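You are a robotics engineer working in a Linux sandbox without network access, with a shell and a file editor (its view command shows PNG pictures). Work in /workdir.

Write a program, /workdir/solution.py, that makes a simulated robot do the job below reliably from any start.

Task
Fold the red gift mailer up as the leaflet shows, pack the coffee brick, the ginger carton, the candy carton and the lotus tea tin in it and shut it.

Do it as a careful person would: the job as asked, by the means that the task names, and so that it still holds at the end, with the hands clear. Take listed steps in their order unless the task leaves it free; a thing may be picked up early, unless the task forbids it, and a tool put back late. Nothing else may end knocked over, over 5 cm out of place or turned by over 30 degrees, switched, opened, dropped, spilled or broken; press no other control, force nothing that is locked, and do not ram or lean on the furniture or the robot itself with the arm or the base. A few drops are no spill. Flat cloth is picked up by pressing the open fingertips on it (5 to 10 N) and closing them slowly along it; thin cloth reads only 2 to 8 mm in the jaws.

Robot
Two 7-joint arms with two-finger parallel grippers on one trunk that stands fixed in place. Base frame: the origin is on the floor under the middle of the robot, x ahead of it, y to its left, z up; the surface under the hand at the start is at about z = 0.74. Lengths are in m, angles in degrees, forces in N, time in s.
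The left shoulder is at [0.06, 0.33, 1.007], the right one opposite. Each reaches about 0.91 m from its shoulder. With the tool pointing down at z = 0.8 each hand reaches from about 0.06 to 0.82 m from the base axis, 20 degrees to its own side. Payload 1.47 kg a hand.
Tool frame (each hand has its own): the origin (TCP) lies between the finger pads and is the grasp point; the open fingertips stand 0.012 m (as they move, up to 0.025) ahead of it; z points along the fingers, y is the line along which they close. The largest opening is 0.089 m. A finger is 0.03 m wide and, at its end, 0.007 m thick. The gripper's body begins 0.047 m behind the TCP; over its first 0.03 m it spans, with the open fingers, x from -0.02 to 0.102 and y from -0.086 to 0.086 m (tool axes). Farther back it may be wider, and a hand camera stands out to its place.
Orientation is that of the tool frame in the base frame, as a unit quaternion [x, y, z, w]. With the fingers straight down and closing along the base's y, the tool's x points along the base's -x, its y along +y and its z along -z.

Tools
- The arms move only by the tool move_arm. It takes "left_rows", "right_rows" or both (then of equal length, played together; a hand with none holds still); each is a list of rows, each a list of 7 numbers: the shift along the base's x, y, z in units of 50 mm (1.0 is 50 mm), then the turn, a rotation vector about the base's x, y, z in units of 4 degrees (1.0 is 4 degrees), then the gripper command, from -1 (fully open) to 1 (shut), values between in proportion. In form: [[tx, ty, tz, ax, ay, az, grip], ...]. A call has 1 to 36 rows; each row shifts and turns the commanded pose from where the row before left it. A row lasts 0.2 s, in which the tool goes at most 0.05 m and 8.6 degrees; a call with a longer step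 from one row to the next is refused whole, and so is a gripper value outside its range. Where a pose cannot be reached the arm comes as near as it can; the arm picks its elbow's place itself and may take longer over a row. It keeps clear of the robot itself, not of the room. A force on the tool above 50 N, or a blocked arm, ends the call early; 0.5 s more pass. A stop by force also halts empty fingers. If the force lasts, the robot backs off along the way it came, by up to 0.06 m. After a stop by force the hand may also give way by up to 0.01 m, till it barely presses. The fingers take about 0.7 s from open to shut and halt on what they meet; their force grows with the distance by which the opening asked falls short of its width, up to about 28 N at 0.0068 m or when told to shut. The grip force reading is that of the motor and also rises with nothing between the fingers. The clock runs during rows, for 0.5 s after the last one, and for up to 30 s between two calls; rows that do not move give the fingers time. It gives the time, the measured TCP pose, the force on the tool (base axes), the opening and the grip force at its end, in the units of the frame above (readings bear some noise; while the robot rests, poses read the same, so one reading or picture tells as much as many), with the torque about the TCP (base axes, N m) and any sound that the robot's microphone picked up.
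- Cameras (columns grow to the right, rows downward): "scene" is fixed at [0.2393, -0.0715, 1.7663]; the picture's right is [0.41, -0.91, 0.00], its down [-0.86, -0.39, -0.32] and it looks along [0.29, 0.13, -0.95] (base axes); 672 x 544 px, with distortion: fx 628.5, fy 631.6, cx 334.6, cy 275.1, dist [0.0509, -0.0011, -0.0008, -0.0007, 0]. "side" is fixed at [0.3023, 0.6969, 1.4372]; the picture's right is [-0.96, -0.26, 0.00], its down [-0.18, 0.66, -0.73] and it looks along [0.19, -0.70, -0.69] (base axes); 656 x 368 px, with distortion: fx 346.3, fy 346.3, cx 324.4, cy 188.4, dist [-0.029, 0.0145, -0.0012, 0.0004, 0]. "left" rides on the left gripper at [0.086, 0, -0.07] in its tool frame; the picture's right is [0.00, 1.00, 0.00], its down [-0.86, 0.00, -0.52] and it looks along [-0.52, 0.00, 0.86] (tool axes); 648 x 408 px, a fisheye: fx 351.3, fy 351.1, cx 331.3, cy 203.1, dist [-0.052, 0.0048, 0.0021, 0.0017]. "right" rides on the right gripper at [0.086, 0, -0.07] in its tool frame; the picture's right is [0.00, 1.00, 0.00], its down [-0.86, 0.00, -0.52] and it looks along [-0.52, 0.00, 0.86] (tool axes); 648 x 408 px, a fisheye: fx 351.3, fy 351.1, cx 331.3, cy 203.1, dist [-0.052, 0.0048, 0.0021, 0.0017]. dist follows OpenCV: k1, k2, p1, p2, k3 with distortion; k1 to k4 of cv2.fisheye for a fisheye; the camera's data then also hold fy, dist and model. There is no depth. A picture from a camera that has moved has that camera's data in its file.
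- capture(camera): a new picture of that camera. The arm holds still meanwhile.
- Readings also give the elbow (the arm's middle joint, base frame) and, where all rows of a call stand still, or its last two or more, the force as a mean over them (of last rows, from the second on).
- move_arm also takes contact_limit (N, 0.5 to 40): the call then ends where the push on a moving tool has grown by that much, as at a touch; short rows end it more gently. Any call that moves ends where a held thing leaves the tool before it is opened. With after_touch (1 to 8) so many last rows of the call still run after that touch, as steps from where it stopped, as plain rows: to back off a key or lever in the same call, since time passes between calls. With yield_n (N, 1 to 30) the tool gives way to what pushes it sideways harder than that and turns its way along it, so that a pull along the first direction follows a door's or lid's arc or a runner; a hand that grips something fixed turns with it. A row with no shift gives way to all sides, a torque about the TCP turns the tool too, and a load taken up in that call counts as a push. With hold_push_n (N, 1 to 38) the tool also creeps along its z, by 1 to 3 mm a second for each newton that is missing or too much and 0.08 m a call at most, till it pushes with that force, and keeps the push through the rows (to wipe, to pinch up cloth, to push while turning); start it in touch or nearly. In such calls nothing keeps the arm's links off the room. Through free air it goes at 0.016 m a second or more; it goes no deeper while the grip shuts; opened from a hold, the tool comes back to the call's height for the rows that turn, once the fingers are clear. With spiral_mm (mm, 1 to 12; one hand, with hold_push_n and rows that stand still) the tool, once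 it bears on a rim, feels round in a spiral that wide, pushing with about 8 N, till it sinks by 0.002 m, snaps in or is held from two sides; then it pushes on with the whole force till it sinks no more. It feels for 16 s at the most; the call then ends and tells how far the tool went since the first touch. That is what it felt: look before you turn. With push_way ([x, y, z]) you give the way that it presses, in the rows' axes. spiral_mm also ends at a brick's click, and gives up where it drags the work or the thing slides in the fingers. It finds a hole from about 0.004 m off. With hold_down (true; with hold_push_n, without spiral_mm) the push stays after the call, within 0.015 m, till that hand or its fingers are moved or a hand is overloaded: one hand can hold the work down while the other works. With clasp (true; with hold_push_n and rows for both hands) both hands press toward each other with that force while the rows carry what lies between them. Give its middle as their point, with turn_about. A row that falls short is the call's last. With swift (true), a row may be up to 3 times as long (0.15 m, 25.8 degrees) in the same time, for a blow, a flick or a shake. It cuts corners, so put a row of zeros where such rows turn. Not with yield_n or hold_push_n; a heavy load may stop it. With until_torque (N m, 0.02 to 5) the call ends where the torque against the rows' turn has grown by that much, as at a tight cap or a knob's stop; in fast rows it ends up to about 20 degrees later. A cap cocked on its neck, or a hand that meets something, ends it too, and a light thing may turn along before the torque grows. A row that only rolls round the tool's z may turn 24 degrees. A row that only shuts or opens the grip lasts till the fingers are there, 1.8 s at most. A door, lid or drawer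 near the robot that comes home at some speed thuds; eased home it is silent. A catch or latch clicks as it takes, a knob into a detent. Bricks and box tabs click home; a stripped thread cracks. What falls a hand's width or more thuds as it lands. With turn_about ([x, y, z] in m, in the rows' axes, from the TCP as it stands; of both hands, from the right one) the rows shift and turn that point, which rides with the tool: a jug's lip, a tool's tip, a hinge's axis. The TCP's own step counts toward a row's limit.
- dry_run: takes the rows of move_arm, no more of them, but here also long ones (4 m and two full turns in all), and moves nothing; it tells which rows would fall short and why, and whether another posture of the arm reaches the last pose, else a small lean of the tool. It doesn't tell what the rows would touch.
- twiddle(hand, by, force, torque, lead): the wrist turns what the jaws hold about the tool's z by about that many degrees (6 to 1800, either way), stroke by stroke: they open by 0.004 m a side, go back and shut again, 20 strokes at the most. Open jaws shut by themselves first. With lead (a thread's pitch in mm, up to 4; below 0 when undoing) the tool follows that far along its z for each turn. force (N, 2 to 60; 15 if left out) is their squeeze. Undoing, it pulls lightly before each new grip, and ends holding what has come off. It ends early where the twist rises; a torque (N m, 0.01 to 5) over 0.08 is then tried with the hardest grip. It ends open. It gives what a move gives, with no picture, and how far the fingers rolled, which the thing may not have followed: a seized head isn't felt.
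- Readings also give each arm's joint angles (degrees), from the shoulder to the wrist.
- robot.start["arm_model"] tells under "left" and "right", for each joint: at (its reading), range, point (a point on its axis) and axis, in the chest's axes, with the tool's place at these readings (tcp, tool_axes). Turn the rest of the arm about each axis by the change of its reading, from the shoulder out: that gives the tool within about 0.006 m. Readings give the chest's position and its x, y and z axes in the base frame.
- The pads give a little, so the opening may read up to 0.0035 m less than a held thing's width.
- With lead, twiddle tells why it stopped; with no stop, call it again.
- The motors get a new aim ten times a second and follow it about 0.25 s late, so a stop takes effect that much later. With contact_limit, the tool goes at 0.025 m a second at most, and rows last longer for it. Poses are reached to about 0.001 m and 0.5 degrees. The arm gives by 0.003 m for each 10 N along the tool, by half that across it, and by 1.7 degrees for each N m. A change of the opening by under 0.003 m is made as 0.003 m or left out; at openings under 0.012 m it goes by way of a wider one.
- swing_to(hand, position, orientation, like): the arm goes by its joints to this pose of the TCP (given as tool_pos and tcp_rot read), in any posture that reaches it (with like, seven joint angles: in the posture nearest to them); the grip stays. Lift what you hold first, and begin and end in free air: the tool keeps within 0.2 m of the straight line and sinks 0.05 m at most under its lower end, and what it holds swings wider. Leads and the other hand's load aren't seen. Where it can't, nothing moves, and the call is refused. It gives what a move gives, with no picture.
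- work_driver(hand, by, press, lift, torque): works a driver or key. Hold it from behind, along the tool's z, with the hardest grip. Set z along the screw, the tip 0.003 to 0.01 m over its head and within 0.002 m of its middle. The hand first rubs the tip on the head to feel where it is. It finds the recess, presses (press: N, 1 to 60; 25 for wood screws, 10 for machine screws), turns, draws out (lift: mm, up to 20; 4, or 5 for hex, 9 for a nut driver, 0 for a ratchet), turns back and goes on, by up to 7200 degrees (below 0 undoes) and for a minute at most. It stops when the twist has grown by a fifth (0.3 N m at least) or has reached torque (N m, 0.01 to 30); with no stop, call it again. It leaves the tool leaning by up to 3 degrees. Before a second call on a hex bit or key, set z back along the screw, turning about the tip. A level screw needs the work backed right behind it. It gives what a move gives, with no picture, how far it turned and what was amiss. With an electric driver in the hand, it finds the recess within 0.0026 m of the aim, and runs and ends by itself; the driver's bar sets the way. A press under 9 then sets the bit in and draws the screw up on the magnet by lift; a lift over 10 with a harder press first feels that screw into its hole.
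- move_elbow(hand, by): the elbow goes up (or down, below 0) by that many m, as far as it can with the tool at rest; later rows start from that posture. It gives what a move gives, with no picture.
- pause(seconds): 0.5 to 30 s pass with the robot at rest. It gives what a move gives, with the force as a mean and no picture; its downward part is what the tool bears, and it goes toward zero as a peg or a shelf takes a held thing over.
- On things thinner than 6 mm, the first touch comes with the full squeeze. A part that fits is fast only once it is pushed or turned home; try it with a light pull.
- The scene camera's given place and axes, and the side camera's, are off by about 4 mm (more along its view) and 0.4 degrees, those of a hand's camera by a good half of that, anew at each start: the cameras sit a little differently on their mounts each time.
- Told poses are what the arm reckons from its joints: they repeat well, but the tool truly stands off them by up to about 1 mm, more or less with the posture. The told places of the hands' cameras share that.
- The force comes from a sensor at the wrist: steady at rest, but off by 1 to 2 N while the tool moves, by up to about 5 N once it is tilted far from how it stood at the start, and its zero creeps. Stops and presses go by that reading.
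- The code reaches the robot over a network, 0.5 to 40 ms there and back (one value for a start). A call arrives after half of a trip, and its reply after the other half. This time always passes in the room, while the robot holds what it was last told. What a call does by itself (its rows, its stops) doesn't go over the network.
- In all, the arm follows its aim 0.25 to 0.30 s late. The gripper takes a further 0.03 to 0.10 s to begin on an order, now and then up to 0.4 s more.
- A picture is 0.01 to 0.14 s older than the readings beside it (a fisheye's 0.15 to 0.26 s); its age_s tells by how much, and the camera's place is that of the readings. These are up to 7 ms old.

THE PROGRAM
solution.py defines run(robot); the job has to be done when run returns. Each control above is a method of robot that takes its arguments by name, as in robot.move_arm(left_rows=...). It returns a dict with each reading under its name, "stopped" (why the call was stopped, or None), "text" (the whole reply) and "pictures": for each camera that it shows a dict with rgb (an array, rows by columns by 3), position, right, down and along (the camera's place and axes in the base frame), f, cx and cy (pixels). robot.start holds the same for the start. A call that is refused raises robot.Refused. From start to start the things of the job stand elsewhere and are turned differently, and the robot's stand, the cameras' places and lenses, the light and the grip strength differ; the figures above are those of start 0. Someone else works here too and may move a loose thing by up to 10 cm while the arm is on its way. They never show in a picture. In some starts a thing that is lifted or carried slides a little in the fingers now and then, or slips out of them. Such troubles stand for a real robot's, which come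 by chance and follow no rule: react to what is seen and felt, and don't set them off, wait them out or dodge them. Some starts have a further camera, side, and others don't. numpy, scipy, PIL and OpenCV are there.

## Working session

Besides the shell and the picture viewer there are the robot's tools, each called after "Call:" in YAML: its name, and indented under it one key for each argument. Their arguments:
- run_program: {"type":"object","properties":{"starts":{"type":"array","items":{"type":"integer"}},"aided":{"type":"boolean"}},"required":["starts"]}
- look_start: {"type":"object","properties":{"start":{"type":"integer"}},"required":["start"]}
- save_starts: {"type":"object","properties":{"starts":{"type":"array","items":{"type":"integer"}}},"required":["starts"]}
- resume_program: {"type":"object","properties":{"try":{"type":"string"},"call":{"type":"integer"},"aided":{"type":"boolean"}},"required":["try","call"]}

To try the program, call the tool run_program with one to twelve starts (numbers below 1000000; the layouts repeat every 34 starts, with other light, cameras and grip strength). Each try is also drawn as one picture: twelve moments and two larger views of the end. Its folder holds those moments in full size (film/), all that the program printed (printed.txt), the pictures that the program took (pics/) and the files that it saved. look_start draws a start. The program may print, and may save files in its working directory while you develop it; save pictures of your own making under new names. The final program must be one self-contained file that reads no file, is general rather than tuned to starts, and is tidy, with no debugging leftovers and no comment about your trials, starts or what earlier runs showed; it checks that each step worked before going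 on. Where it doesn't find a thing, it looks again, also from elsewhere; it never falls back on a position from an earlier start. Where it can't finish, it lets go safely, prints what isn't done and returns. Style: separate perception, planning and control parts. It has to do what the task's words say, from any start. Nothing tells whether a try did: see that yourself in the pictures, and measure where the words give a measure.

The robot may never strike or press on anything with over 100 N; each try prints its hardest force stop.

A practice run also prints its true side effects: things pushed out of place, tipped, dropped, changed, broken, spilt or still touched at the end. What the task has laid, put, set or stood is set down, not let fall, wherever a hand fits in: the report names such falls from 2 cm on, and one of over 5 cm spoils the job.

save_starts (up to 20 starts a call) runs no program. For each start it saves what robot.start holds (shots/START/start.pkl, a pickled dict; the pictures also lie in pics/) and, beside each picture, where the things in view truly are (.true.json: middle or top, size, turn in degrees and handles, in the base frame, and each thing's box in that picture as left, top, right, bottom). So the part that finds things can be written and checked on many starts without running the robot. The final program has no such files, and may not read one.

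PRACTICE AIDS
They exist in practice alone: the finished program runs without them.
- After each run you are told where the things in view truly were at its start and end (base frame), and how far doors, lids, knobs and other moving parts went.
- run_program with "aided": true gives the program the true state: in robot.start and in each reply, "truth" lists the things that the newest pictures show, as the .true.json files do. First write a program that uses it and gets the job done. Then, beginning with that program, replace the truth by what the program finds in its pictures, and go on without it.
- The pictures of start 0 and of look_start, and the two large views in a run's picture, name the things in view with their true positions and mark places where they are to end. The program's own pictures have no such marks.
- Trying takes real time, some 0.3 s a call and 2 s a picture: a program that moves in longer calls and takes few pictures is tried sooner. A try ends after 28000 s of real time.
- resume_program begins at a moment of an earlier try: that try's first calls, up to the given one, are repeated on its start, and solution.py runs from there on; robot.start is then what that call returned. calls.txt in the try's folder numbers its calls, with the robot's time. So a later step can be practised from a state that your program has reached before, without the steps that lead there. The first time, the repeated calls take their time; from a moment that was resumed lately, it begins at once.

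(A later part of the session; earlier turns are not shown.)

```bash
cd /workdir; cat src/b_vision.py
```

```text
# ======================================================================================
# Perception
# ======================================================================================

CELL = 5.0
GRID = np.stack(np.meshgrid(np.arange(150, 1150, CELL), np.arange(-850, 850, CELL), [TABLE], indexing="ij"), -1)[:, :, 0]
WITHIN_REACH = np.hypot(GRID[..., 0] - 60, np.abs(GRID[..., 1]) - 330) < 830
LETTERING = cv2.getStructuringElement(cv2.MORPH_ELLIPSE, (9, 9))


def ramp(values, low, high):
    return np.clip((values - low) / (high - low), 0, 1).astype(np.float32)


class View:
    """One picture, with its colours taken relative to the table's wood."""

    def __init__(self, camera, picture, fingers=()):
        self.camera, self.lens = camera, picture
        self.told = shift(*np.multiply(picture["position"], 1000))
        self.told[:3, :3] = np.array([picture["right"], picture["down"], picture["along"]]).T
        self.pose = self.told
        rgb = cv2.GaussianBlur(picture["rgb"].astype(np.float32), (0, 0), 0.9) + 4
        log = np.log(rgb)
        colour = np.dstack([log[..., 0] - log[..., 1], log[..., 2] - log[..., 1], log.mean(2)])
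        wood = self._wood_colour(colour)
        warm, blue, light = np.moveaxis(colour - wood, 2, 0)
        unlike = np.hypot((warm + blue) / 0.09, (warm - blue + 0.25 * np.minimum(light, 0)) / 0.2)
        self.wood = cv2.morphologyEx(ramp(unlike, 1.5, 0.8) * ramp(light, -1.1, -0.7), cv2.MORPH_OPEN, LETTERING)
        self.red = ramp(warm, 0.3, 0.5) * ramp(warm + blue, 0.45, 0.65)
        self.redness = np.maximum(rgb[..., 0] - rgb[..., 1] * np.exp(wood[0]), 0).astype(np.float32)
        self.clear = np.ones_like(self.wood)
        for corners in fingers:
            cv2.fillConvexPoly(self.clear, cv2.convexHull(np.round(self.pixels(corners)).astype(np.int32)), 0)
        black = ramp(light, -1.0, -1.3) * ramp(warm, 0.08, -0.02) * ramp(blue, 0.05, 0.15)
        self.like = {
            "coffee brick": ramp(warm, -0.2, -0.1) * ramp(warm + blue, -0.25, -0.1) * ramp(light, 0.1, -0.2)
            * (1 - self.wood) * (1 - self.red) * (1 - black) * self.clear,
            "ginger carton": ramp(warm + blue, -0.15, -0.3) * ramp(warm, -0.25, -0.15),
            "candy carton": ramp(blue, 0.1, 0.18) * ramp(warm, -0.05, -0.12) * ramp(warm, -0.38, -0.28)
            * ramp(light, -0.3, 0.1),
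            "lotus tea tin": ramp(warm, -0.27, -0.38) * ramp(light, -1.8, -1.4),
        }

    def _wood_colour(self, colour):
        pixels = self.pixels(GRID[40:120, 60:-60].reshape(-1, 3))
        samples = np.stack([read(colour[..., channel], pixels) for channel in range(3)], 1)
        middle = np.array([0.18, -0.3, 4.9])
        for reach in (0.18, 0.1, 0.06):
            near = samples[(np.abs(samples - middle) < (reach, reach, 0.9)).all(1)]
            middle = np.median(near, 0) if len(near) > 40 else middle
        return middle

    def pixels(self, points, pose=None):
        local = apply(inverse(self.pose if pose is None else pose), points)
        k = self.lens["dist"]
        if self.lens["model"] == "fisheye":
            radius = np.maximum(np.hypot(local[..., 0], local[..., 1]), 1e-9)
            angle = np.arctan2(radius, local[..., 2])
            scale = angle * np.polyval([k[3], k[2], k[1], k[0], 1], np.minimum(angle, 1.5) ** 2) / radius
            u, v = local[..., 0] * scale, local[..., 1] * scale
        else:
            a, b = local[..., 0] / local[..., 2], local[..., 1] / local[..., 2]
            square = a * a + b * b
            scale = np.polyval([k[4], k[1], k[0], 1], square)
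            u = a * scale + 2 * k[2] * a * b + k[3] * (square + 2 * a * a)
            v = b * scale + k[2] * (square + 2 * b * b) + 2 * k[3] * a * b
        return np.stack([self.lens["f"] * u + self.lens["cx"], self.lens["fy"] * v + self.lens["cy"]], -1)

    def at(self, layer, points):
        return read(layer, self.pixels(points))


def read(layer, pixels):
    """A layer's values at these pixels; 0 outside the picture."""
    return ndimage.map_coordinates(layer, [pixels[..., 1], pixels[..., 0]], order=1, mode="constant")


def dotted(corners, spacing):
    """Points along a closed polygon, and the side's direction at each."""
    points, tangents = [], []
    for start, end in zip(corners, np.roll(corners, -1, 0)):
        count = max(1, round(np.linalg.norm(end - start) / spacing))
        points += [start + (end - start) * (index + 0.5) / count for index in range(count)]
        tangents += [unit(end - start)] * count
    return np.array(points), np.array(tangents)


class Face:
    """A flat face of a thing, as points along its rim and across it, in the frame of the part that bears it."""

    def __init__(self, part, corners, normal):
        corners = np.array(corners, float)
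        self.part, self.normal = part, np.array(normal, float)
        self.rim, tangents = dotted(corners, 6.0)
        self.outward = np.cross(tangents, self.normal)
        self.outward *= np.sign(np.sum(self.outward * (self.rim - corners.mean(0))))
        self.border = np.concatenate([np.linspace(a, b, 6, endpoint=False)
                                      for a, b in zip(corners, np.roll(corners, -1, 0))])
        spokes = dotted(corners, 25.0)[0] - corners.mean(0)
        self.spots = corners.mean(0) + np.concatenate([0.85 * spokes, 0.45 * spokes[::2]])


MAILER_FACES = [Face(panel, [(x, y, z) for x, y in outline], way * Z)
                for panel, (*_, outline) in PANELS.items() for z, way in ((0, -1), (CARD, 1))]


def faces_of(name):
    length, width, height = GOODS[name]
    if name == "lotus tea tin":
        plan = [(length / 2 * cos(a), length / 2 * sin(a)) for a in range(0, 360, 15)]
    else:
        plan = [(x * length / 2, y * width / 2) for x, y in ((1, 1), (-1, 1), (-1, -1), (1, -1))]
    sides = [Face(name, [(*a, 0), (*b, 0), (*b, height), (*a, height)], unit((b[1] - a[1], a[0] - b[0], 0)))
             for a, b in zip(plan, plan[1:] + plan[:1])]
    return sides + [Face(name, [(x, y, height) for x, y in plan], Z)]


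GOODS_FACES = {name: faces_of(name) for name in GOODS}


def mailer_parts(box, angles):
    parts = {}
    for panel, (parent, point, axis, _) in PANELS.items():
        angle = angles.get(panel, 0.0)
        base = parts.get(parent, box)
        parts[panel] = base @ turn(axis, angle, np.array([*point, MID])) if angle else base
    return parts


def outline_in(view, faces, parts):
    """The rim points that lie on a thing's outline in a picture: their parts, places, pixels and outward directions."""
    facing = [face for face in faces
              if apply(inverse(parts[face.part]), view.pose[:3, 3]) @ face.normal > face.rim[0] @ face.normal]
    covered = np.zeros(view.wood.shape, np.uint8)
    for face in facing:
        polygon = np.round(8 * view.pixels(apply(parts[face.part], face.border))).astype(np.int32)
        cv2.fillPoly(covered, [polygon], 1, shift=3)
    names = [face.part for face in facing for _ in face.rim]
    local = np.concatenate([face.rim for face in facing])
    pixels, beyond, ahead = (
        view.pixels(np.concatenate([apply(parts[face.part], face.rim + nudge(face)) for face in facing]))
        for nudge in (lambda face: 0, lambda face: face.outward, lambda face: np.cross(face.normal, face.outward)))
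    normals = (ahead - pixels)[:, ::-1] * (1, -1)
    normals *= np.sign(np.sum(normals * (beyond - pixels), 1, keepdims=True))
    normals /= np.linalg.norm(normals, axis=1, keepdims=True) + 1e-9
    sideways = normals[:, ::-1] * (1, -1)
    keep = read(covered.astype(np.float32), pixels - 3 * normals) > 0.5
    for out, along in ((2, 0), (7, 0), (4, 3), (4, -3)):
        keep &= read(covered.astype(np.float32), pixels + out * normals + along * sideways) < 0.5
    return [name for name, kept in zip(names, keep) if kept], local[keep], pixels[keep], normals[keep]


def edge_offsets(level, inside, outside, pixels, normals, reach):
    """How far along each normal a thing truly ends against its ground; NaN where that isn't seen."""
    offsets = np.arange(-reach - 8, reach + 8.5, 0.5)
    lines = pixels[:, None] + offsets[:, None] * normals[:, None]
    profile = read(level, lines)
    fall = -ndimage.gaussian_filter1d(profile, 1.5, axis=1, order=1)
    within, without = np.roll(read(inside, lines), 6, 1), np.roll(read(outside, lines), -12, 1)
    crest = fall == ndimage.maximum_filter1d(fall, 3, axis=1)
    merit = fall * crest * (within > 0.5) * (without > 0.5) * (np.abs(offsets) <= reach) / (1 + (offsets / reach) ** 2)
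    best, rows = merit.argmax(1).clip(1, len(offsets) - 2), np.arange(len(pixels))
    before, peak, after = (fall[rows, best + step] for step in (-1, 0, 1))
    found = (merit[rows, best] > 0) & (peak > 0.05 * profile[rows, (best - 6).clip(0)])
    return np.where(found, offsets[best] + 0.25 * (after - before) / np.maximum(2 * peak - before - after, 1e-9), np.nan)


def mounted(view, error):
    """A camera's pose when it sits off its told place by a shift and a turn."""
    pose = shift(*error[:3])
    pose[:3, :3] = cv2.Rodrigues(np.radians(error[3:]))[0]
    return view.told @ pose


class Fit:
    """Adjusts the figures that place a thing until its outline lies on the edges in the pictures.

    With mounts, the cameras' errors are found along with them.
    """

    def __init__(self, views, faces, layers, place, guess, spread, reaches=(14, 8, 4, 3), mounts=None):
        self.views, self.place, self.count = views, place, len(guess)
        self.cameras = list(mounts or ())
        prior = np.concatenate([guess] + [np.zeros(6) for _ in self.cameras])
        spread = np.concatenate([spread] + [MOUNT_SPREAD[camera] for camera in self.cameras])
        figures = np.concatenate([guess] + [mounts[camera] for camera in self.cameras])
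        for reach in reaches:
            self._match(figures, faces, layers, reach)
            figures = self._solve(figures, prior, spread, max(0.7, reach / 5))
        misses = np.abs(self._misses(figures))
        self.values, self.mounts = figures[:self.count], self._mounts(figures)
        self.support = int(np.sum(misses < 1.5))
        self.share = self.support / max(1, len(misses))

    def _mounts(self, figures):
        return dict(zip(self.cameras, figures[self.count:].reshape(-1, 6)))

    def _match(self, figures, faces, layers, reach):
        parts, mounts, self.matches = self.place(figures[:self.count]), self._mounts(figures), []
        for view in self.views:
            if mounts:
                view.pose = mounted(view, mounts[view.camera])
            names, local, pixels, normals = outline_in(view, faces, parts)
            offsets = edge_offsets(*layers(view), pixels, normals, reach)
            seen = np.isfinite(offsets)
            index = np.array([list(parts).index(name) for name in names], int)
            edges = pixels + offsets[:, None] * normals
            self.matches.append((view, index[seen], local[seen], edges[seen], normals[seen]))

    def _misses(self, figures):
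        poses, mounts, misses = np.array(list(self.place(figures[:self.count]).values())), self._mounts(figures), []
        for view, index, local, targets, normals in self.matches:
            points = np.einsum("nij,nj->ni", poses[index, :3, :3], local) + poses[index, :3, 3]
            pixels = view.pixels(points, mounted(view, mounts[view.camera]) if mounts else None)
            misses.append(np.sum((pixels - targets) * normals, 1))
        return np.concatenate(misses)

    def _solve(self, figures, prior, spread, scale):
        misses = self._misses(figures)
        slopes = np.stack([(self._misses(figures + 0.01 * step) - misses) / 0.01 for step in np.eye(len(figures))], 1)
        change = np.zeros(len(figures))
        for loosening in (4, 3, 2, 1, 1, 1):
            weights = EDGE_WEIGHT / (1 + ((misses + slopes @ change) / (scale * loosening)) ** 2) ** 2
            stiffness = slopes.T @ (slopes * weights[:, None]) + np.diag(spread ** -2.0)
            change = -np.linalg.solve(stiffness, slopes.T @ (weights * misses) + (figures - prior) / spread ** 2)
        self.doubt = np.sqrt(np.diag(np.linalg.inv(stiffness)))
        return figures + change


EDGE_WEIGHT = 0.25
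MOUNT_SPREAD = {"left": [2.5] * 3 + [0.25] * 3, "right": [2.5] * 3 + [0.25] * 3, "scene": [4, 4, 8] + [0.4] * 3}


def red_on_wood(view):
    return view.redness, view.red, view.wood


def goods_on_wood(view):
    return 1 - view.wood, (1 - view.wood) * (1 - view.red) * view.clear, view.wood


def goods_on_red(view):
    return 1 - view.red, (1 - view.red) * view.clear, view.red


def cover(views, layer, points):
    """How well points lie on what a layer marks rather than on bare table, summed over the last axis but one."""
    return sum(view.at(layer(view) - view.wood, points).sum(-1) for view in views)


def best_place(views, layer, spots, places):
    """Of the places (x, y, yaw) on the table, the one at which a thing's spots are best covered."""
    places = np.asarray(places, float)
    c, s = cos(places[:, 2:]), sin(places[:, 2:])
    points = np.stack([places[:, :1] + c * spots[:, 0] - s * spots[:, 1],
                       places[:, 1:2] + s * spots[:, 0] + c * spots[:, 1],
                       np.broadcast_to(TABLE + spots[:, 2], (len(places), len(spots)))], -1)
    return places[np.argmax(cover(views, layer, points))]


def around(place, reach, step, swing, swing_step):
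    shifts, turns = np.arange(-reach, reach + 1e-6, step), np.arange(-swing, swing + 1e-6, swing_step)
    return np.stack(np.meshgrid(shifts, shifts, turns), -1).reshape(-1, 3) + place


def mailer_spots(angles):
    parts = mailer_parts(np.eye(4), angles)
    return np.concatenate([apply(parts[face.part], face.spots) for face in MAILER_FACES[1::2]])


def search_blank(views):
    """Roughly where the flat blank lies, wherever that is."""
    votes = sum(view.at(view.red - view.wood, GRID) for view in views)
    middle = GRID[np.unravel_index(np.argmax(ndimage.gaussian_filter(np.clip(votes, -1, 1), 70 / CELL)), votes.shape)]
    places = [around((*(middle + apply(turn(Z, yaw), (0, -50, 0)))[:2], yaw), 40, 20, 0, 1) for yaw in range(-180, 180, 8)]
    spots = mailer_spots({})[::2]
    place = best_place(views, lambda view: view.red, spots, np.concatenate(places))
    return best_place(views, lambda view: view.red, spots, around(place, 16, 4, 6, 2))


def finger_hulls(pose, gap):
    """Corner points of boxes round a hand's fingers and their linkage."""
    tip = finger_reach(gap)
    boxes = [((gap / 2 - 1.5, gap / 2 + 14), (tip - 45, tip + 2)), ((5, gap / 2 + 34), (-45, tip - 36))]
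    return [apply(pose, [(x, side * y, z) for x in (-17, 17) for y in ys for z in np.linspace(*zs, 4)])
            for side in SIDES for ys, zs in boxes]


def cells_of(points):
    return (np.asarray(points)[..., :2] - GRID[0, 0, :2]) / CELL


def largest(mask):
    labels, count = ndimage.label(mask)
    return labels == 1 + np.argmax(np.bincount(labels.ravel(), minlength=2)[1:]) if count else mask


class Table:
    """The table top and the leaflet that stands on it, as distances from their borders."""

    def __init__(self, views, box):
        bare = np.sum([view.at(view.wood, GRID) for view in views], 0) > 0.7
        under = np.zeros(bare.shape, np.uint8)
        for face in MAILER_FACES:
            cv2.fillPoly(under, [np.round(cells_of(apply(box, face.border))[:, ::-1]).astype(np.int32)], 1)
        under = ndimage.binary_dilation(under, iterations=3)
        bare = ndimage.binary_opening(bare, iterations=2)
        bare &= largest(bare | under)
        top = np.zeros(bare.shape, np.uint8)
        cv2.fillConvexPoly(top, cv2.convexHull(np.argwhere(bare)[:, ::-1].astype(np.int32)), 1)
        self.inland = ndimage.distance_transform_edt(np.pad(top, 1))[1:-1, 1:-1] * CELL
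        self.leaflet = largest(ndimage.binary_opening((self.inland > 10) & ~bare & ~under, iterations=3))
        self.room = ndimage.distance_transform_edt(~self.leaflet) * CELL

    def from_edge(self, points):
        return read(self.inland, cells_of(points)[..., ::-1])

    def from_leaflet(self, points):
        return read(self.room, cells_of(points)[..., ::-1])


def search_goods(views, name, allowed):
    """Rough places among the allowed cells where one of the goods may lie, the likeliest first."""
    def layer(view):
        return view.like[name] + 0.5 * (1 - view.wood) * view.clear

    votes = sum(view.at(view.like[name] - view.wood, GRID + 0.7 * GOODS[name][2] * Z) for view in views)
    votes = ndimage.gaussian_filter(votes * allowed, 12 / CELL) * allowed
    spots = np.concatenate([face.spots for face in GOODS_FACES[name]])
    for _ in range(4):
        if votes.max() < 0.05:
            return
        middle = GRID[np.unravel_index(np.argmax(votes), votes.shape)]
        votes[np.linalg.norm(GRID - middle, axis=2) < 50] = 0
        yield best_place(views, layer, spots, around((*middle[:2], 0), 30, 3, 0 if name == "lotus tea tin" else 84, 12))


def search_heap(view, name, near, table):
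    """Where a patch of a thing's colour shows near a place, with its long way as x; None if there is none."""
    offsets = np.arange(-140, 141, 2.0)
    points = np.stack(np.meshgrid(offsets, offsets, [35]), -1)[:, :, 0] + (*near[:2, 3], TABLE)
    seen = (view.at(view.like[name], points) > 0.5) & (table.from_leaflet(points) > 10) & (table.from_edge(points) > 0)
    patch = points[largest(ndimage.binary_opening(ndimage.binary_closing(seen, iterations=3), iterations=3))]
    log("   heap", name, len(patch), patch.mean(0) if len(patch) else None, LAST.get(name))
    if len(patch) < 150:
        return None
    x, y = np.linalg.eigh(np.cov(patch[:, :2].T))[1][:, 1]
    return on_table(*patch.mean(0)[:2], np.degrees(np.arctan2(y, x)))


def fit_goods(views, name, guess, layers):
    """The place near a guess at which the outline of one of the goods fits; None if there is none."""
    fit = Fit(views, GOODS_FACES[name], layers, lambda figures: {name: on_table(*figures)},
              guess, [10, 10, 0.1 if name == "lotus tea tin" else 20], (8, 5, 3))
    report(name, on_table(*fit.values), fit, likeness(views, name, on_table(*fit.values)))
    return on_table(*fit.values) if fit.support >= 12 and fit.share > 0.5 and fit.doubt[:2].max() < 2.5 else None


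def likeness(views, name, place):
    """How much of the top of one of the goods shows its colour, if it lies at this place."""
    return max(view.at(view.like[name], apply(place, GOODS_FACES[name][-1].spots)).mean() for view in views)


def slide_in_hand(views, name, pose, held):
    """How far a held thing lies along the tool's x from where it was meant to; held is its pose in the tool's frame."""
    def place(figures):
        return {name: pose @ shift(*figures[:3]) @ turn(Y, figures[3]) @ held}

    fit = Fit(views, GOODS_FACES[name], goods_on_wood, place, np.zeros(4), [5, 1.5, 1.5, 4], (24, 12, 6, 3))
    log("   slide", fit.values, fit.support, fit.share)
    return fit.values[0] if fit.support >= 8 and fit.share > 0.5 else 0.0


def silhouette_match(views, faces, parts):
    """How much red, less bare table, the faces cover in the pictures."""
    points = np.concatenate([apply(parts[face.part], face.border) for face in faces])
    cuts = np.cumsum([len(face.border) for face in faces])[:-1]
    total = 0.0
    for view in views:
        evidence = (view.red - view.wood)[::3, ::3]
        covered = np.zeros(evidence.shape, np.uint8)
        for polygon in np.split(np.round(view.pixels(points) * 8 / 3).astype(np.int32), cuts):
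            cv2.fillPoly(covered, [polygon], 1, shift=3)
        total += np.sum(evidence * covered)
    return total


def climb(views, place, guess, spread):
    """The figures, sought one at a time around a guess, with which the mailer's silhouette fits best."""
    def merit(figures):
        return silhouette_match(views, MAILER_FACES[1::2], place(figures)) - 3 * np.sum(((figures - guess) / spread) ** 2)

    figures = np.array(guess, float)
    for size in (0.7, 0.35, 0.2):
        for step in np.diag(spread) * size:
            figures = max((figures + count * step for count in range(-3, 4)), key=merit)
    return figures


class Mailer:
    """Where the mailer stands and how its creases are bent."""

    def __init__(self, box, angles=()):
        self.box, self.angles = box, dict(angles)

    def parts(self):
        return mailer_parts(self.box, self.angles)

    def contains(self, points):
        return (np.abs(apply(inverse(self.box), points)[..., :2]) < (SIDE_X, WALL_Y)).all(-1)

    def clearance(self, points):
        """How far the nearest of the points is from the walls and the open lid, once these stand."""
        if not self.angles:
            return np.inf
        x, y, z = apply(inverse(self.box), points).T
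        walls = np.maximum(np.abs(np.maximum(np.abs(x) - EAR_X, np.abs(y) - WALL_Y)) - 2, z - WALL_HEIGHT - CARD)
        x, y, z = apply(inverse(self.parts()["lid"]), points).T
        lid = np.max([np.abs(x) - 145, LID_Y - y, y - 290, np.abs(z) - 3], 0)
        return min(walls.min(), lid.min())


def likeliest(views, mailer, panel, angles):
    """The one of a crease's angles with which the mailer's silhouette fits best; of equals, the first."""
    merits = [silhouette_match(views, MAILER_FACES[1::2], mailer_parts(mailer.box, {**mailer.angles, panel: angle}))
              for angle in angles]
    log("   likeliest", panel, angles, np.array(merits) - merits[0])
    return next(angle for angle, merit in zip(angles, merits) if merit > max(merits) - 12)


def fit_mailer(views, mailer, loose, mounts=None):
    """The mailer as the pictures show it; loose tells by how much which creases may be off."""
    def state(figures):
        return Mailer(on_table(*figures[:3]), {**mailer.angles, **dict(zip(loose, figures[3:]))})

    def place(figures):
        return state(figures).parts()

    guess = np.array([*figures_of(mailer.box), *(mailer.angles.get(panel, 0.0) for panel in loose)])
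    spread = np.array([12.0, 12.0, 4.0, *loose.values()])
    fit = Fit(views, MAILER_FACES, red_on_wood, place, climb(views, place, guess, spread), spread, mounts=mounts)
    return state(fit.values), fit


class Eyes:
    """Takes pictures, and keeps what is known of the cameras, the table and the things on it."""

    def __init__(self, robot, arms):
        self.robot, self.arms = robot, arms
        self.mounts = {camera: np.zeros(6) for camera in MOUNT_SPREAD}
        self.mailer, self.table, self.goods = None, None, {}

    def look(self, *sides, scene=False):
        views = [View(NAME[side], self._picture(NAME[side]), finger_hulls(self.arms.pose(side), self.arms.gap(side)))
                 for side in sides] + ([View("scene", self._picture("scene"))] if scene else [])
        for view in views:
            view.pose = mounted(view, self.mounts[view.camera])
        return views

    def _picture(self, camera):
        return self.robot.capture(camera=camera)["pictures"][camera]

    def read_table(self, views):
        """Find the flat blank, the table, the leaflet and the goods; the blank also tells the cameras' errors."""
        mailer, fit = fit_mailer(views, Mailer(on_table(*search_blank(views))), {}, self.mounts)
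        report("blank", mailer, fit)
        if fit.support < 400:
            raise Trouble("the blank was not found")
        self.mailer, self.mounts = mailer, fit.mounts
        close = [view for view in views if view.camera != "scene"]
        self.table = self.table or Table(close, mailer.box)
        for name in GOODS:
            self.find_goods(name, close)

    def find_mailer(self, views, loose=(), expected=None):
        """Bring the mailer's state up to date, looking farther around if it isn't where it was."""
        mailer = Mailer(self.mailer.box, {**self.mailer.angles, **(expected or {})})
        spots = mailer_spots(mailer.angles)[::2]
        for reach in (0, 120):
            place = best_place(views, lambda view: view.red, spots, around(figures_of(mailer.box), reach, 15, reach / 3, 8))
            found, fit = fit_mailer(views, Mailer(on_table(*place), mailer.angles), dict(loose))
            report("mailer", found, fit, loose)
            if fit.support > 60 and fit.share > 0.6:
                self.mailer = found
                return found
        raise Trouble("the mailer was not found")

    def find_slope(self, views, box, height, held):
        """How steeply the blank hangs from its front wall, and how far its back wall is bent."""
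        def place(figures):
            slope, back, x, y, z, yaw, roll = figures
            floor = tipped(box @ shift(x, y, z) @ turn(Z, yaw) @ turn(Y, roll), height, slope)
            return mailer_parts(floor, {"front": held + slope, "back": back})

        bent = max(self.mailer.angles.get("back", 0), 0)
        guess, spread = np.array([-15.0, bent, 0, 0, 0, 0, 0]), np.array([8.0, 1 + bent / 3, 2, 2, 2, 1, 1])
        fit = Fit(views, MAILER_FACES, red_on_wood, place, climb(views, place, guess, spread), spread)
        log("   see slope", fit.values, fit.support, fit.share, LAST.get("red gift mailer", {}).get("tilt"))
        return fit.values[0], fit.values[1] if bent > 3 else 0.0

    def _fit_goods(self, name, views, guess):
        inside = self.mailer.contains((*guess[:2], TABLE))
        return fit_goods(views, name, guess, goods_on_red if inside else goods_on_wood)

    def confirm_goods(self, name, views):
        """Refine the place of one of the goods; tells whether it still lies there."""
        place = self._fit_goods(name, views, figures_of(self.goods[name]))
        if place is None or apart(place, self.goods[name]) > 14:
            return False
        self.goods[name] = place
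        return True

    def find_goods(self, name, views, near=None):
        """Bring the place of one of the goods up to date; tells whether it was seen."""
        allowed = WITHIN_REACH & (self.table.inland > 10) & (self.table.room > 10)
        if near is not None:
            allowed &= np.linalg.norm(GRID - near[:3, 3], axis=2) < 150
        for other, place in self.goods.items():
            allowed &= (np.linalg.norm(GRID - place[:3, 3], axis=2) > 35) | (other == name)
        for guess in search_goods(views, name, allowed):
            place = self._fit_goods(name, views, guess)
            if place is not None and likeness(views, name, place) > 0.4:
                self.goods[name] = place
                return True
        return False

    def sees_packed(self, name, views):
        """Whether one of the goods hides the mailer's floor where it is taken to be."""
        spots = apply(self.goods[name], GOODS_FACES[name][-1].spots)
        log("   packed", name, "red %.2f like %.2f" % (views[0].at(views[0].red, spots).mean(), likeness(views, name, self.goods[name])))
        hidden = min(view.at(view.red, spots).mean() for view in views) < 0.2
        return hidden and likeness(views, name, self.goods[name]) > 0.15

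    def sees_inside(self, name, views):
        """Whether one of the goods shows anywhere in the mailer."""
        points = GRID[self.mailer.contains(GRID)] + 35 * Z
        log("   inside", name, max(view.at(view.like[name], points).sum() for view in views) * CELL ** 2)
        return max(view.at(view.like[name], points).sum() for view in views) * CELL ** 2 > 0.45 * np.prod(GOODS[name][:2])
```

```bash
cd /workdir; cat src/c_control.py src/d_goods.py
```

```text
# ======================================================================================
# Control
# ======================================================================================

# Joint angles from which an arm stays clear of its limits; the camera's bearing is added to the last one.
ELBOW_UP = (-10, 5, 10, 112, 0, 72, -180)
ELBOW_OUT = (-70, 60, 95, 125, -50, 70, -130)
ELBOW_WIDE = (-60, 88, 95, 115, -60, 80, -125)
ELBOW_LOW = (-81, 90, 116, 124, -48, 81, -132)


class Arms:
    """Moves the hands through tool poses and keeps track of what they were told."""

    def __init__(self, robot):
        self.robot = robot
        self.reading, self.clicks = robot.start, 0
        self.aim = {side: self.pose(side) for side in SIDES}
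        self.asked = {side: self.gap(side) if self.gap(side) > 11 else 0.0 for side in SIDES}

    def pose(self, side):
        pose = shift(*np.multiply(self.reading[NAME[side] + "_tool_pos"], 1000))
        pose[:3, :3] = Rotation.from_quat(self.reading[NAME[side] + "_tcp_rot"]).as_matrix()
        return pose

    def gap(self, side):
        return 1000 * self.reading[NAME[side] + "_grip_width"]

    def force(self, side):
        steady = self.reading.get(NAME[side] + "_mean force")
        return np.array(self.reading[NAME[side] + "_wrist_force"] if steady is None else steady)

    def _row(self, side, move=(0, 0, 0), spin=(0, 0, 0)):
        grip = np.clip(1 - 2 * self.asked[side] / FULL_GAP, -1, 1)
        return [*(float(v) / 50 for v in move), *(float(v) / 4 for v in spin), float(grip)]

    def _play(self, rows, **options):
        self.reading = self.robot.move_arm(**{NAME[side] + "_rows": rows[side] for side in rows}, **options)
        self.clicks += (self.reading.get("heard") or "").count("click")
        return self.reading["stopped"]

    def _rows(self, paths, pace, spin_pace, settle):
        """Rows for all hands, and for each row the number of the waypoint that it leads to."""
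        rows, leads = {side: [] for side in paths}, []
        for index in range(max(map(len, paths.values()))):
            legs, count = {}, 1
            for side, path in paths.items():
                goal = path[min(index, len(path) - 1)]
                goal, self.asked[side] = goal if isinstance(goal, tuple) else (goal, self.asked[side])
                legs[side] = goal[:3, 3] - self.aim[side][:3, 3], rotation_between(self.aim[side], goal)
                count = max(count, np.linalg.norm(legs[side][0]) / pace, np.linalg.norm(legs[side][1]) / spin_pace)
                self.aim[side] = goal
            count = int(np.ceil(count - 1e-6))
            leads += [index] * count
            for side, (move, spin) in legs.items():
                rows[side] += [self._row(side, move / count, spin / count)] * count
        for side in rows:
            rows[side] += [self._row(side)] * settle
        return rows, leads + leads[-1:] * settle

    def move(self, paths, pace=45.0, spin_pace=8.4, settle=0, carrying=False):
        """Play the hands' paths together; a waypoint is a pose or a (pose, opening) pair."""
        for attempt in range(3):
            rows, leads = self._rows(paths, pace, spin_pace, settle)
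            for first in range(0, len(leads), 36):
                stopped = self._play({side: rows[side][first:first + 36] for side in rows})
                if stopped:
                    break
            else:
                goals = {side: [self.aim[side]] for side in paths}
                try:
                    return self._check_arrival(paths, settle)
                except Trouble:
                    if attempt:
                        raise
                    paths = goals
                    continue
            self.aim.update({side: self.pose(side) for side in paths})
            if "left the tool" not in stopped:
                raise Trouble("a move was stopped: " + stopped)
            if carrying:
                raise Slipped(stopped)
            paths = {side: self._rest_of(side, path) for side, path in paths.items()}
        raise Trouble("a move was stopped again and again")

    def _rest_of(self, side, path):
        places = [(goal[0] if isinstance(goal, tuple) else goal)[:3, 3] for goal in path]
        return path[int(np.argmin(np.linalg.norm(places - self.aim[side][:3, 3], axis=1))):]

    def _check_arrival(self, sides, settled=False):
        """Make sure that the hands got there; a free hand at rest also shows where its aim truly lies."""
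        for side in sides:
            pose = self.pose(side)
            miss = np.linalg.norm(pose[:3, 3] - self.aim[side][:3, 3])
            twist = np.linalg.norm(rotation_between(pose, self.aim[side]))
            if miss > 4 + 0.8 * np.linalg.norm(self.force(side)) or twist > 4:
                self.aim[side] = pose
                raise Trouble(f"the {NAME[side]} hand fell short of a pose by {miss:.0f} mm and {twist:.0f} degrees")
            if settled and np.linalg.norm(self.force(side)) < 2.5:
                self.aim[side] = blend(self.aim[side], pose, 0.5)

    def go(self, side, *path, **options):
        self.move({side: list(path)}, **options)

    def feel(self, goals, newtons):
        """Go straight toward poses until a tool meets something; tells whether one did."""
        rows, leads = self._rows({side: [goal] for side, goal in goals.items()}, 4.0, 8.4, 0)
        for first in range(0, len(leads), 36):
            if self._play({side: rows[side][first:first + 36] for side in rows}, contact_limit=newtons):
                self.aim.update({side: self.pose(side) for side in goals})
                return True
        return False

    def grip(self, gaps):
        """Open or shut the fingers where the hands stand."""
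        self.asked.update(gaps)
        self._play({side: [self._row(side)] * 2 for side in gaps})

    def holds(self, side, thickness=CARD):
        return -2 < self.gap(side) - thickness < 2.5

    def pinch(self, sides, what, thickness=CARD):
        """Shut the fingers on a part of the mailer and make sure that they have it."""
        self.grip(dict.fromkeys(sides, 0))
        require(all(self.holds(side, thickness) for side in sides), f"the fingers missed {what}")

    def press(self, side, newtons, rows=8):
        """Bear down with the fingertips, and keep doing so while the other hand works."""
        self._play({side: [self._row(side)] * rows}, hold_push_n=newtons, push_way=[0.0, 0.0, -1.0], hold_down=True)
        self.aim[side] = self.pose(side)

    def lift_off(self, side):
        """End a press by rising clear of it."""
        self._play({side: [self._row(side, move=25 * Z)] * 2 + [self._row(side)]})
        self.aim[side] = self.pose(side)

    def swing(self, side, pose, posture=ELBOW_OUT):
        """Go to a pose through free air, into the posture nearest to the given one."""
        joints = (*posture[:6], posture[6] + bearing(pose, side))
        try:
            self.reading = self.robot.swing_to(
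                hand=NAME[side], position=(pose[:3, 3] / 1000).tolist(),
                orientation=Rotation.from_matrix(pose[:3, :3]).as_quat().tolist(), like=[float(a) for a in joints])
        except self.robot.Refused:
            return self.go(side, pose)
        self.aim[side] = pose
        self._check_arrival([side])

    def stand(self, poses, posture=ELBOW_OUT):
        """Bring the hands to rest in free air, each in a good posture."""
        self.move({side: [pose] for side, pose in poses.items()})
        for side, pose in poses.items():
            self.swing(side, pose, posture)

    def relax(self, side):
        """Take the strain out of an arm that bears on something."""
        self.go(side, shift(*(self.pose(side) - self.aim[side])[:3, 3]) @ self.aim[side], settle=1)

    def wait(self, seconds):
        self.reading = self.robot.pause(seconds=seconds)

    def withdraw(self):
        """Let go and back away upward; hands that point down first lower what they hold until it rests."""
        self.wait(0.5)
        self.aim = {side: self.pose(side) for side in SIDES}
        holding = [side for side in SIDES if self.gap(side) > self.asked[side] + 1.5]
        if holding:
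            if all(self.aim[side][2, 2] < -0.6 for side in holding):
                drop = min(self.aim[side][2, 3] for side in holding) - TABLE - 25
                self.feel({side: raised(self.aim[side], -max(drop, 1)) for side in holding}, 4)
            self.grip({side: min(FULL_GAP, self.gap(side) + (6 if self.gap(side) > 30 else 20)) for side in holding})
        for side in SIDES:
            clear = backed(self.aim[side], 60)
            with suppress(Trouble):
                self.go(side, clear, raised(clear, max(0, TABLE + 280 - clear[2, 3])), pace=15)


# ======================================================================================
# Planning: moving the goods
# ======================================================================================

SHOULDER = {side: np.array([60.0, -side * 330.0, 1007.0]) for side in SIDES}
GRIP_HEIGHT, ABOVE_FLAT = 12.0, 31.5
HOVER, OVER_TABLE, OVER_GOODS, OVER_WALL = 75.0, 12.0, 42.0, 75.0
LEAFLET_LEAN = 0.35


def side_of(place):
    return LEFT if place[1, 3] > 0 else RIGHT


def stretch(pose, side):
    """The distance from the shoulder to the wrist."""
    return np.linalg.norm(apply(pose, (0, 0, -247)) - SHOULDER[side])


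def hand_points(pose, gap):
    """Points on the outside of a hand: fingers, linkage, camera and body."""
    tip = finger_reach(gap)
    blocks = ((-15, 15, gap / 2, gap / 2 + 13, tip - 38, tip), (-14, 14, 0, gap / 2 + 45, -72, tip - 50),
              (70, 103, 0, 16, -97, -63), (-55, 45, 0, 45, -220, -80))
    return apply(pose, [(x, side * y, z) for x0, x1, y0, y1, z0, z1 in blocks
                        for x in np.linspace(x0, x1, 3) for y in (y0, y1) for z in (z0, z1) for side in SIDES])


def distance_to(points, place, size):
    """How far the nearest of the points is from a block that stands at a place."""
    local = np.abs(apply(inverse(place), points) - (0, 0, size[2] / 2)) - np.divide(size, 2)
    return np.linalg.norm(np.maximum(local, 0), axis=-1).min()


def leaflet_clearance(table, points):
    return np.min(table.from_leaflet(points) + LEAFLET_LEAN * (points[:, 2] - TABLE))


class Grip:
    """A way to hold one of the goods: the closing direction and the hand's lean in the thing's own frame."""

    def __init__(self, name, direction, lean, height=GRIP_HEIGHT):
        self.name, self.direction, self.lean = name, direction, lean
        self.width = GOODS[name][1 if direction % 180 else 0]
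        self.opening = min(FULL_GAP, self.width + (24 if height < ABOVE_FLAT else 36))
        self.pose = turn(Z, direction) @ tool((0, 0, height + max(0, lean - 20) / 8), leaning(0, lean), -Y, self.width)

    def is_held(self, arms, side):
        return arms.holds(side, self.width - 1)

    def margin(self, eyes, place, side):
        """The room that the hand has to spare at a place, below 0 if it can't go there."""
        pose = place @ self.pose
        if not -10 <= bearing(pose, side) < 230:
            return -np.inf
        points = hand_points(pose, self.opening)
        rooms = [distance_to(points, eyes.goods[name], GOODS[name]) - 4 for name in eyes.goods if name != self.name]
        rooms += [eyes.mailer.clearance(points) - 2, leaflet_clearance(eyes.table, points) - 15]
        return min(*rooms, 700 - stretch(pose, side), 15)


def any_grips(name):
    directions = range(0, 360, 30 if name == "lotus tea tin" else 90)
    return [Grip(name, direction, lean) for direction in directions for lean in (0, -12, 12, -25, 25, 40)]


def packing_grips(name):
    if name == "candy carton":
        return [Grip(name, direction, 0) for direction in (90, 270)]
    return [Grip(name, direction, -12) for direction in range(0, 360, 30 if name == "lotus tea tin" else 180)]


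def best_grip(eyes, grips, side):
    """The grip with most room, narrow and upright if possible; None if none fits."""
    place = eyes.goods[grips[0].name]
    margins = {grip: grip.margin(eyes, place, side) for grip in grips}
    return max((grip for grip in grips if margins[grip] >= 0), default=None,
               key=lambda grip: margins[grip] - 0.2 * (grip.width + abs(grip.lean))
               - 0.02 * abs(bearing(place @ grip.pose, side) - 60))


def halfway(start, goal, side):
    """The pose midway between two others, with the wrist turning the way that its joint allows."""
    twist = turn(Z, -side * (bearing(goal, side) - bearing(start, side)) / 2)
    return blend(moved_to(twist @ start, start[:3, 3]), moved_to(inverse(twist) @ goal, goal[:3, 3]), 0.5)


def take(arms, eyes, grips, side):
    """Look at one of the goods from above and grip it; None if none of these grips fits."""
    name = grips[0].name
    for _ in range(8):
        grip = best_grip(eyes, grips, side)
        if grip is None:
            return None
        hover = raised(eyes.goods[name] @ grip.pose, HOVER)
        arms.go(side, (halfway(arms.aim[side], hover, side), grip.opening), hover, settle=1)
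        views = eyes.look(side)
        if not (eyes.confirm_goods(name, views) or eyes.find_goods(name, views, eyes.goods[name])):
            print(f"The {name} is not where it was.")
            arms.go(side, raised(hover, 170))
            recover(arms, eyes, name, side)
            continue
        place = min((eyes.goods[name] @ turn(Z, angle) for angle in (0, 180)),
                    key=lambda place: apart(place @ grip.pose, hover))
        eyes.goods[name], pose = place, place @ grip.pose
        if apart(raised(pose, HOVER), hover) > 25 or grip.margin(eyes, place, side) < -3:
            continue
        arms.go(side, (raised(pose, 24), grip.opening), pace=25, settle=1)
        if not arms.feel({side: pose}, 4):
            arms.grip({side: grip.width - 6})
            note("gripped " + name, [NAME[side]])
            if grip.is_held(arms, side):
                return grip
            arms.grip({side: grip.opening})
        arms.go(side, raised(pose, HOVER))
    raise Trouble(f"the {name} could not be gripped")


def seek_goods(arms, eyes, name, side):
    """Look for one of the goods from above where it last was, then from all over the table."""
    last = eyes.goods.get(name)
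    stands = [] if last is None else [(side, min(last[0, 3], 620), last[1, 3], last)]
    for hand, x, y, near in stands + [(hand, x, -hand * 380, None) for hand in (side, -side) for x in (400, 600)]:
        views = []
        for ahead, direction in ((-40, -X), (0, hand * Y - X), (0, hand * Y)):
            stand = tool((x + ahead, y, TABLE + 260), -Z, direction, FULL_GAP)
            arms.go(hand, (halfway(arms.aim[hand], stand, hand), FULL_GAP), stand, settle=1)
            views += eyes.look(hand)
            if eyes.find_goods(name, views, near):
                return
    raise Trouble(f"the {name} was not found")


def carrying_height(eyes, name, *poses):
    """How high one of the goods has to be carried along a way to clear what lies on it."""
    corners = [(*pose[:2, 3], TABLE) for pose in poses]
    way = np.concatenate([np.linspace(start, end, 30) for start, end in zip(corners, corners[1:])])
    crosses = any(distance_to(way, place, GOODS[other]) < 62 for other, place in eyes.goods.items() if other != name)
    return OVER_WALL if eyes.mailer.contains(way[0]) and eyes.mailer.angles else OVER_GOODS if crosses else OVER_TABLE


def carry(arms, eyes, grip, side, *path):
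    """Take one of the goods along a path; tells whether it stayed in the fingers."""
    with suppress(Slipped):
        arms.go(side, *path, pace=30, settle=1, carrying=True)
        if grip.is_held(arms, side):
            return True
    print(f"The {grip.name} slipped out of the fingers.")
    eyes.goods[grip.name] = on_table(*arms.aim[side][:2, 3], 0)
    arms.grip({side: grip.width + 6})
    arms.go(side, raised(arms.aim[side], 90))
    return False


def set_down(arms, grip, side, pose, opening):
    """Lower a held thing until it stands and let go of it; where it catches on the way, try a little to each side."""
    def lower(goal):
        arms.feel({side: raised(goal, -28)}, 3)
        log("set down at", apply(inverse(pose), arms.pose(side)[:3, 3]), arms.force(side))
        return arms.pose(side)[2, 3] - goal[2, 3] if grip.is_held(arms, side) else 0.0

    height = lower(pose)
    for aside in (-4 * Y, 4 * X, -4 * X, 4 * Y, 0 * X):
        if height < 11:
            break
        arms.go(side, raised(arms.aim[side], 8), raised(shift(*aside) @ pose, height + 8), pace=8, settle=1)
        height = lower(shift(*aside) @ pose)
    require(height < 30, f"there is no room to set the {grip.name} down")
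    arms.grip({side: opening})
    arms.go(side, raised(arms.aim[side], 28), pace=15)
    arms.go(side, raised(pose, HOVER + 15))


def free_spots(eyes, name, side, taken):
    """Places for one of the goods that are clear of the taken ground and the other things, the handiest first."""
    good = (ndimage.distance_transform_edt(~taken) * CELL > 58) & (eyes.table.inland > 50) & (eyes.table.room > 80)
    good &= np.linalg.norm((GRID - SHOULDER[side])[..., :2], axis=2) < 660
    good &= (GRID[..., 0] > 300) & (side * GRID[..., 1] < 0)
    for other, place in eyes.goods.items():
        good &= (np.linalg.norm(GRID - place[:3, 3], axis=2) > 115) | (other == name)
    spots = GRID[good]
    effort = np.linalg.norm(spots - eyes.goods[name][:3, 3], axis=1)
    effort += 0.5 * np.linalg.norm(spots - (480, -side * 300, TABLE), axis=1)
    return spots[np.argsort(effort)]


def put_aside(arms, eyes, grip, side, taken):
    """Carry a gripped thing to free ground and set it down as it will lie in the mailer; tells whether it got there."""
    name, start = grip.name, eyes.goods[grip.name]
    yaws = [90 - grip.direction] if name == "lotus tea tin" else [-90, 90]
    places = (on_table(*spot[:2], yaw) for spot in free_spots(eyes, name, side, taken) for yaw in yaws + [yaws[0] + 180])
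    goal = next((place for place in places if grip.margin(eyes, place, side) > 8
                 and any(later.margin(eyes, place, side) > 8 for later in packing_grips(name))), start)
    height = carrying_height(eyes, name, start, goal)
    here, there = raised(start @ grip.pose, height), raised(goal @ grip.pose, height)
    if not carry(arms, eyes, grip, side, here, halfway(here, there, side), there, raised(goal @ grip.pose, 8)):
        return False
    set_down(arms, grip, side, goal @ grip.pose, grip.opening)
    eyes.goods[name] = goal
    return True


def park(arms, eyes, name, taken):
    """Move one of the goods off the taken ground; tells whether a grip fitted."""
    side = side_of(eyes.goods[name])
    grip = take(arms, eyes, any_grips(name), side)
    if grip and not put_aside(arms, eyes, grip, side, taken):
        recover(arms, eyes, name, side)
    return grip is not None


def spot_heap(arms, eyes, name, side):
    """Look straight down on a thing that may lie any way up; None if it isn't near its last place."""
    heap = eyes.goods[name]
    for aside in (50, -46):
        if heap is not None:
            stand = tool((min(heap[0, 3], 660), heap[1, 3] + side * aside, TABLE + 260), -Z, side * Y, FULL_GAP)
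            arms.go(side, (halfway(arms.aim[side], stand, side), FULL_GAP), stand, settle=1)
            heap = search_heap(*eyes.look(side), name, heap, eyes.table)
    return heap


def take_heap(arms, eyes, name, side):
    """Shut the fingers just above the height of flat goods; the grip, if a thing sticks up there."""
    for directions in ((90, 270), (0, 180)):
        grip = best_grip(eyes, [Grip(name, direction, 0, ABOVE_FLAT) for direction in directions], side)
        if grip is None:
            continue
        pose = eyes.goods[name] @ grip.pose
        above = raised(pose, 50)
        arms.go(side, (halfway(arms.aim[side], above, side), grip.opening), above, settle=1)
        blocked = arms.feel({side: pose}, 4)
        if not blocked:
            arms.grip({side: 0})
            note("probed " + name, [NAME[side]])
            if arms.gap(side) > 12:
                grip.width = arms.gap(side) + 1
                return grip
        arms.go(side, above)
        if not blocked:
            break
    return None


def tip_over(arms, place, grip, side):
    """Lay a thing that stands on its edge flat, with a rising push of one pad."""
    _, height, thickness = GOODS[grip.name]

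    def pad(x, z):
        return place @ turn(Z, grip.direction) @ tool((x, 0, z), -Z, -Y, 80, (0, -40)), 80

    back = thickness / 2
    arms.go(side, pad(back + 8, height + 20), pad(back + 8, height - 18), settle=1)
    arms.go(side, pad(back, height - 16), pad(back - 8, height - 9), pad(-back - 6, height - 4), pace=4, settle=3)
    arms.go(side, pad(-back, height + 60))


def recover(arms, eyes, name, side):
    """Find one of the goods that slipped or was moved, and lay it flat if it stands on its edge or on another."""
    for _ in range(5):
        heap = spot_heap(arms, eyes, name, side)
        if heap is None:
            seek_goods(arms, eyes, name, side)
            side = side_of(eyes.goods[name])
            continue
        eyes.goods[name] = heap
        grip = take_heap(arms, eyes, name, side)
        if grip is None:
            return seek_goods(arms, eyes, name, side)
        on_edge = grip.width < GOODS[name][2] + 8
        if put_aside(arms, eyes, grip, side, ground_needed(eyes.mailer.box, eyes.mailer.box)) and on_edge:
            tip_over(arms, eyes.goods[name], grip, side)
```

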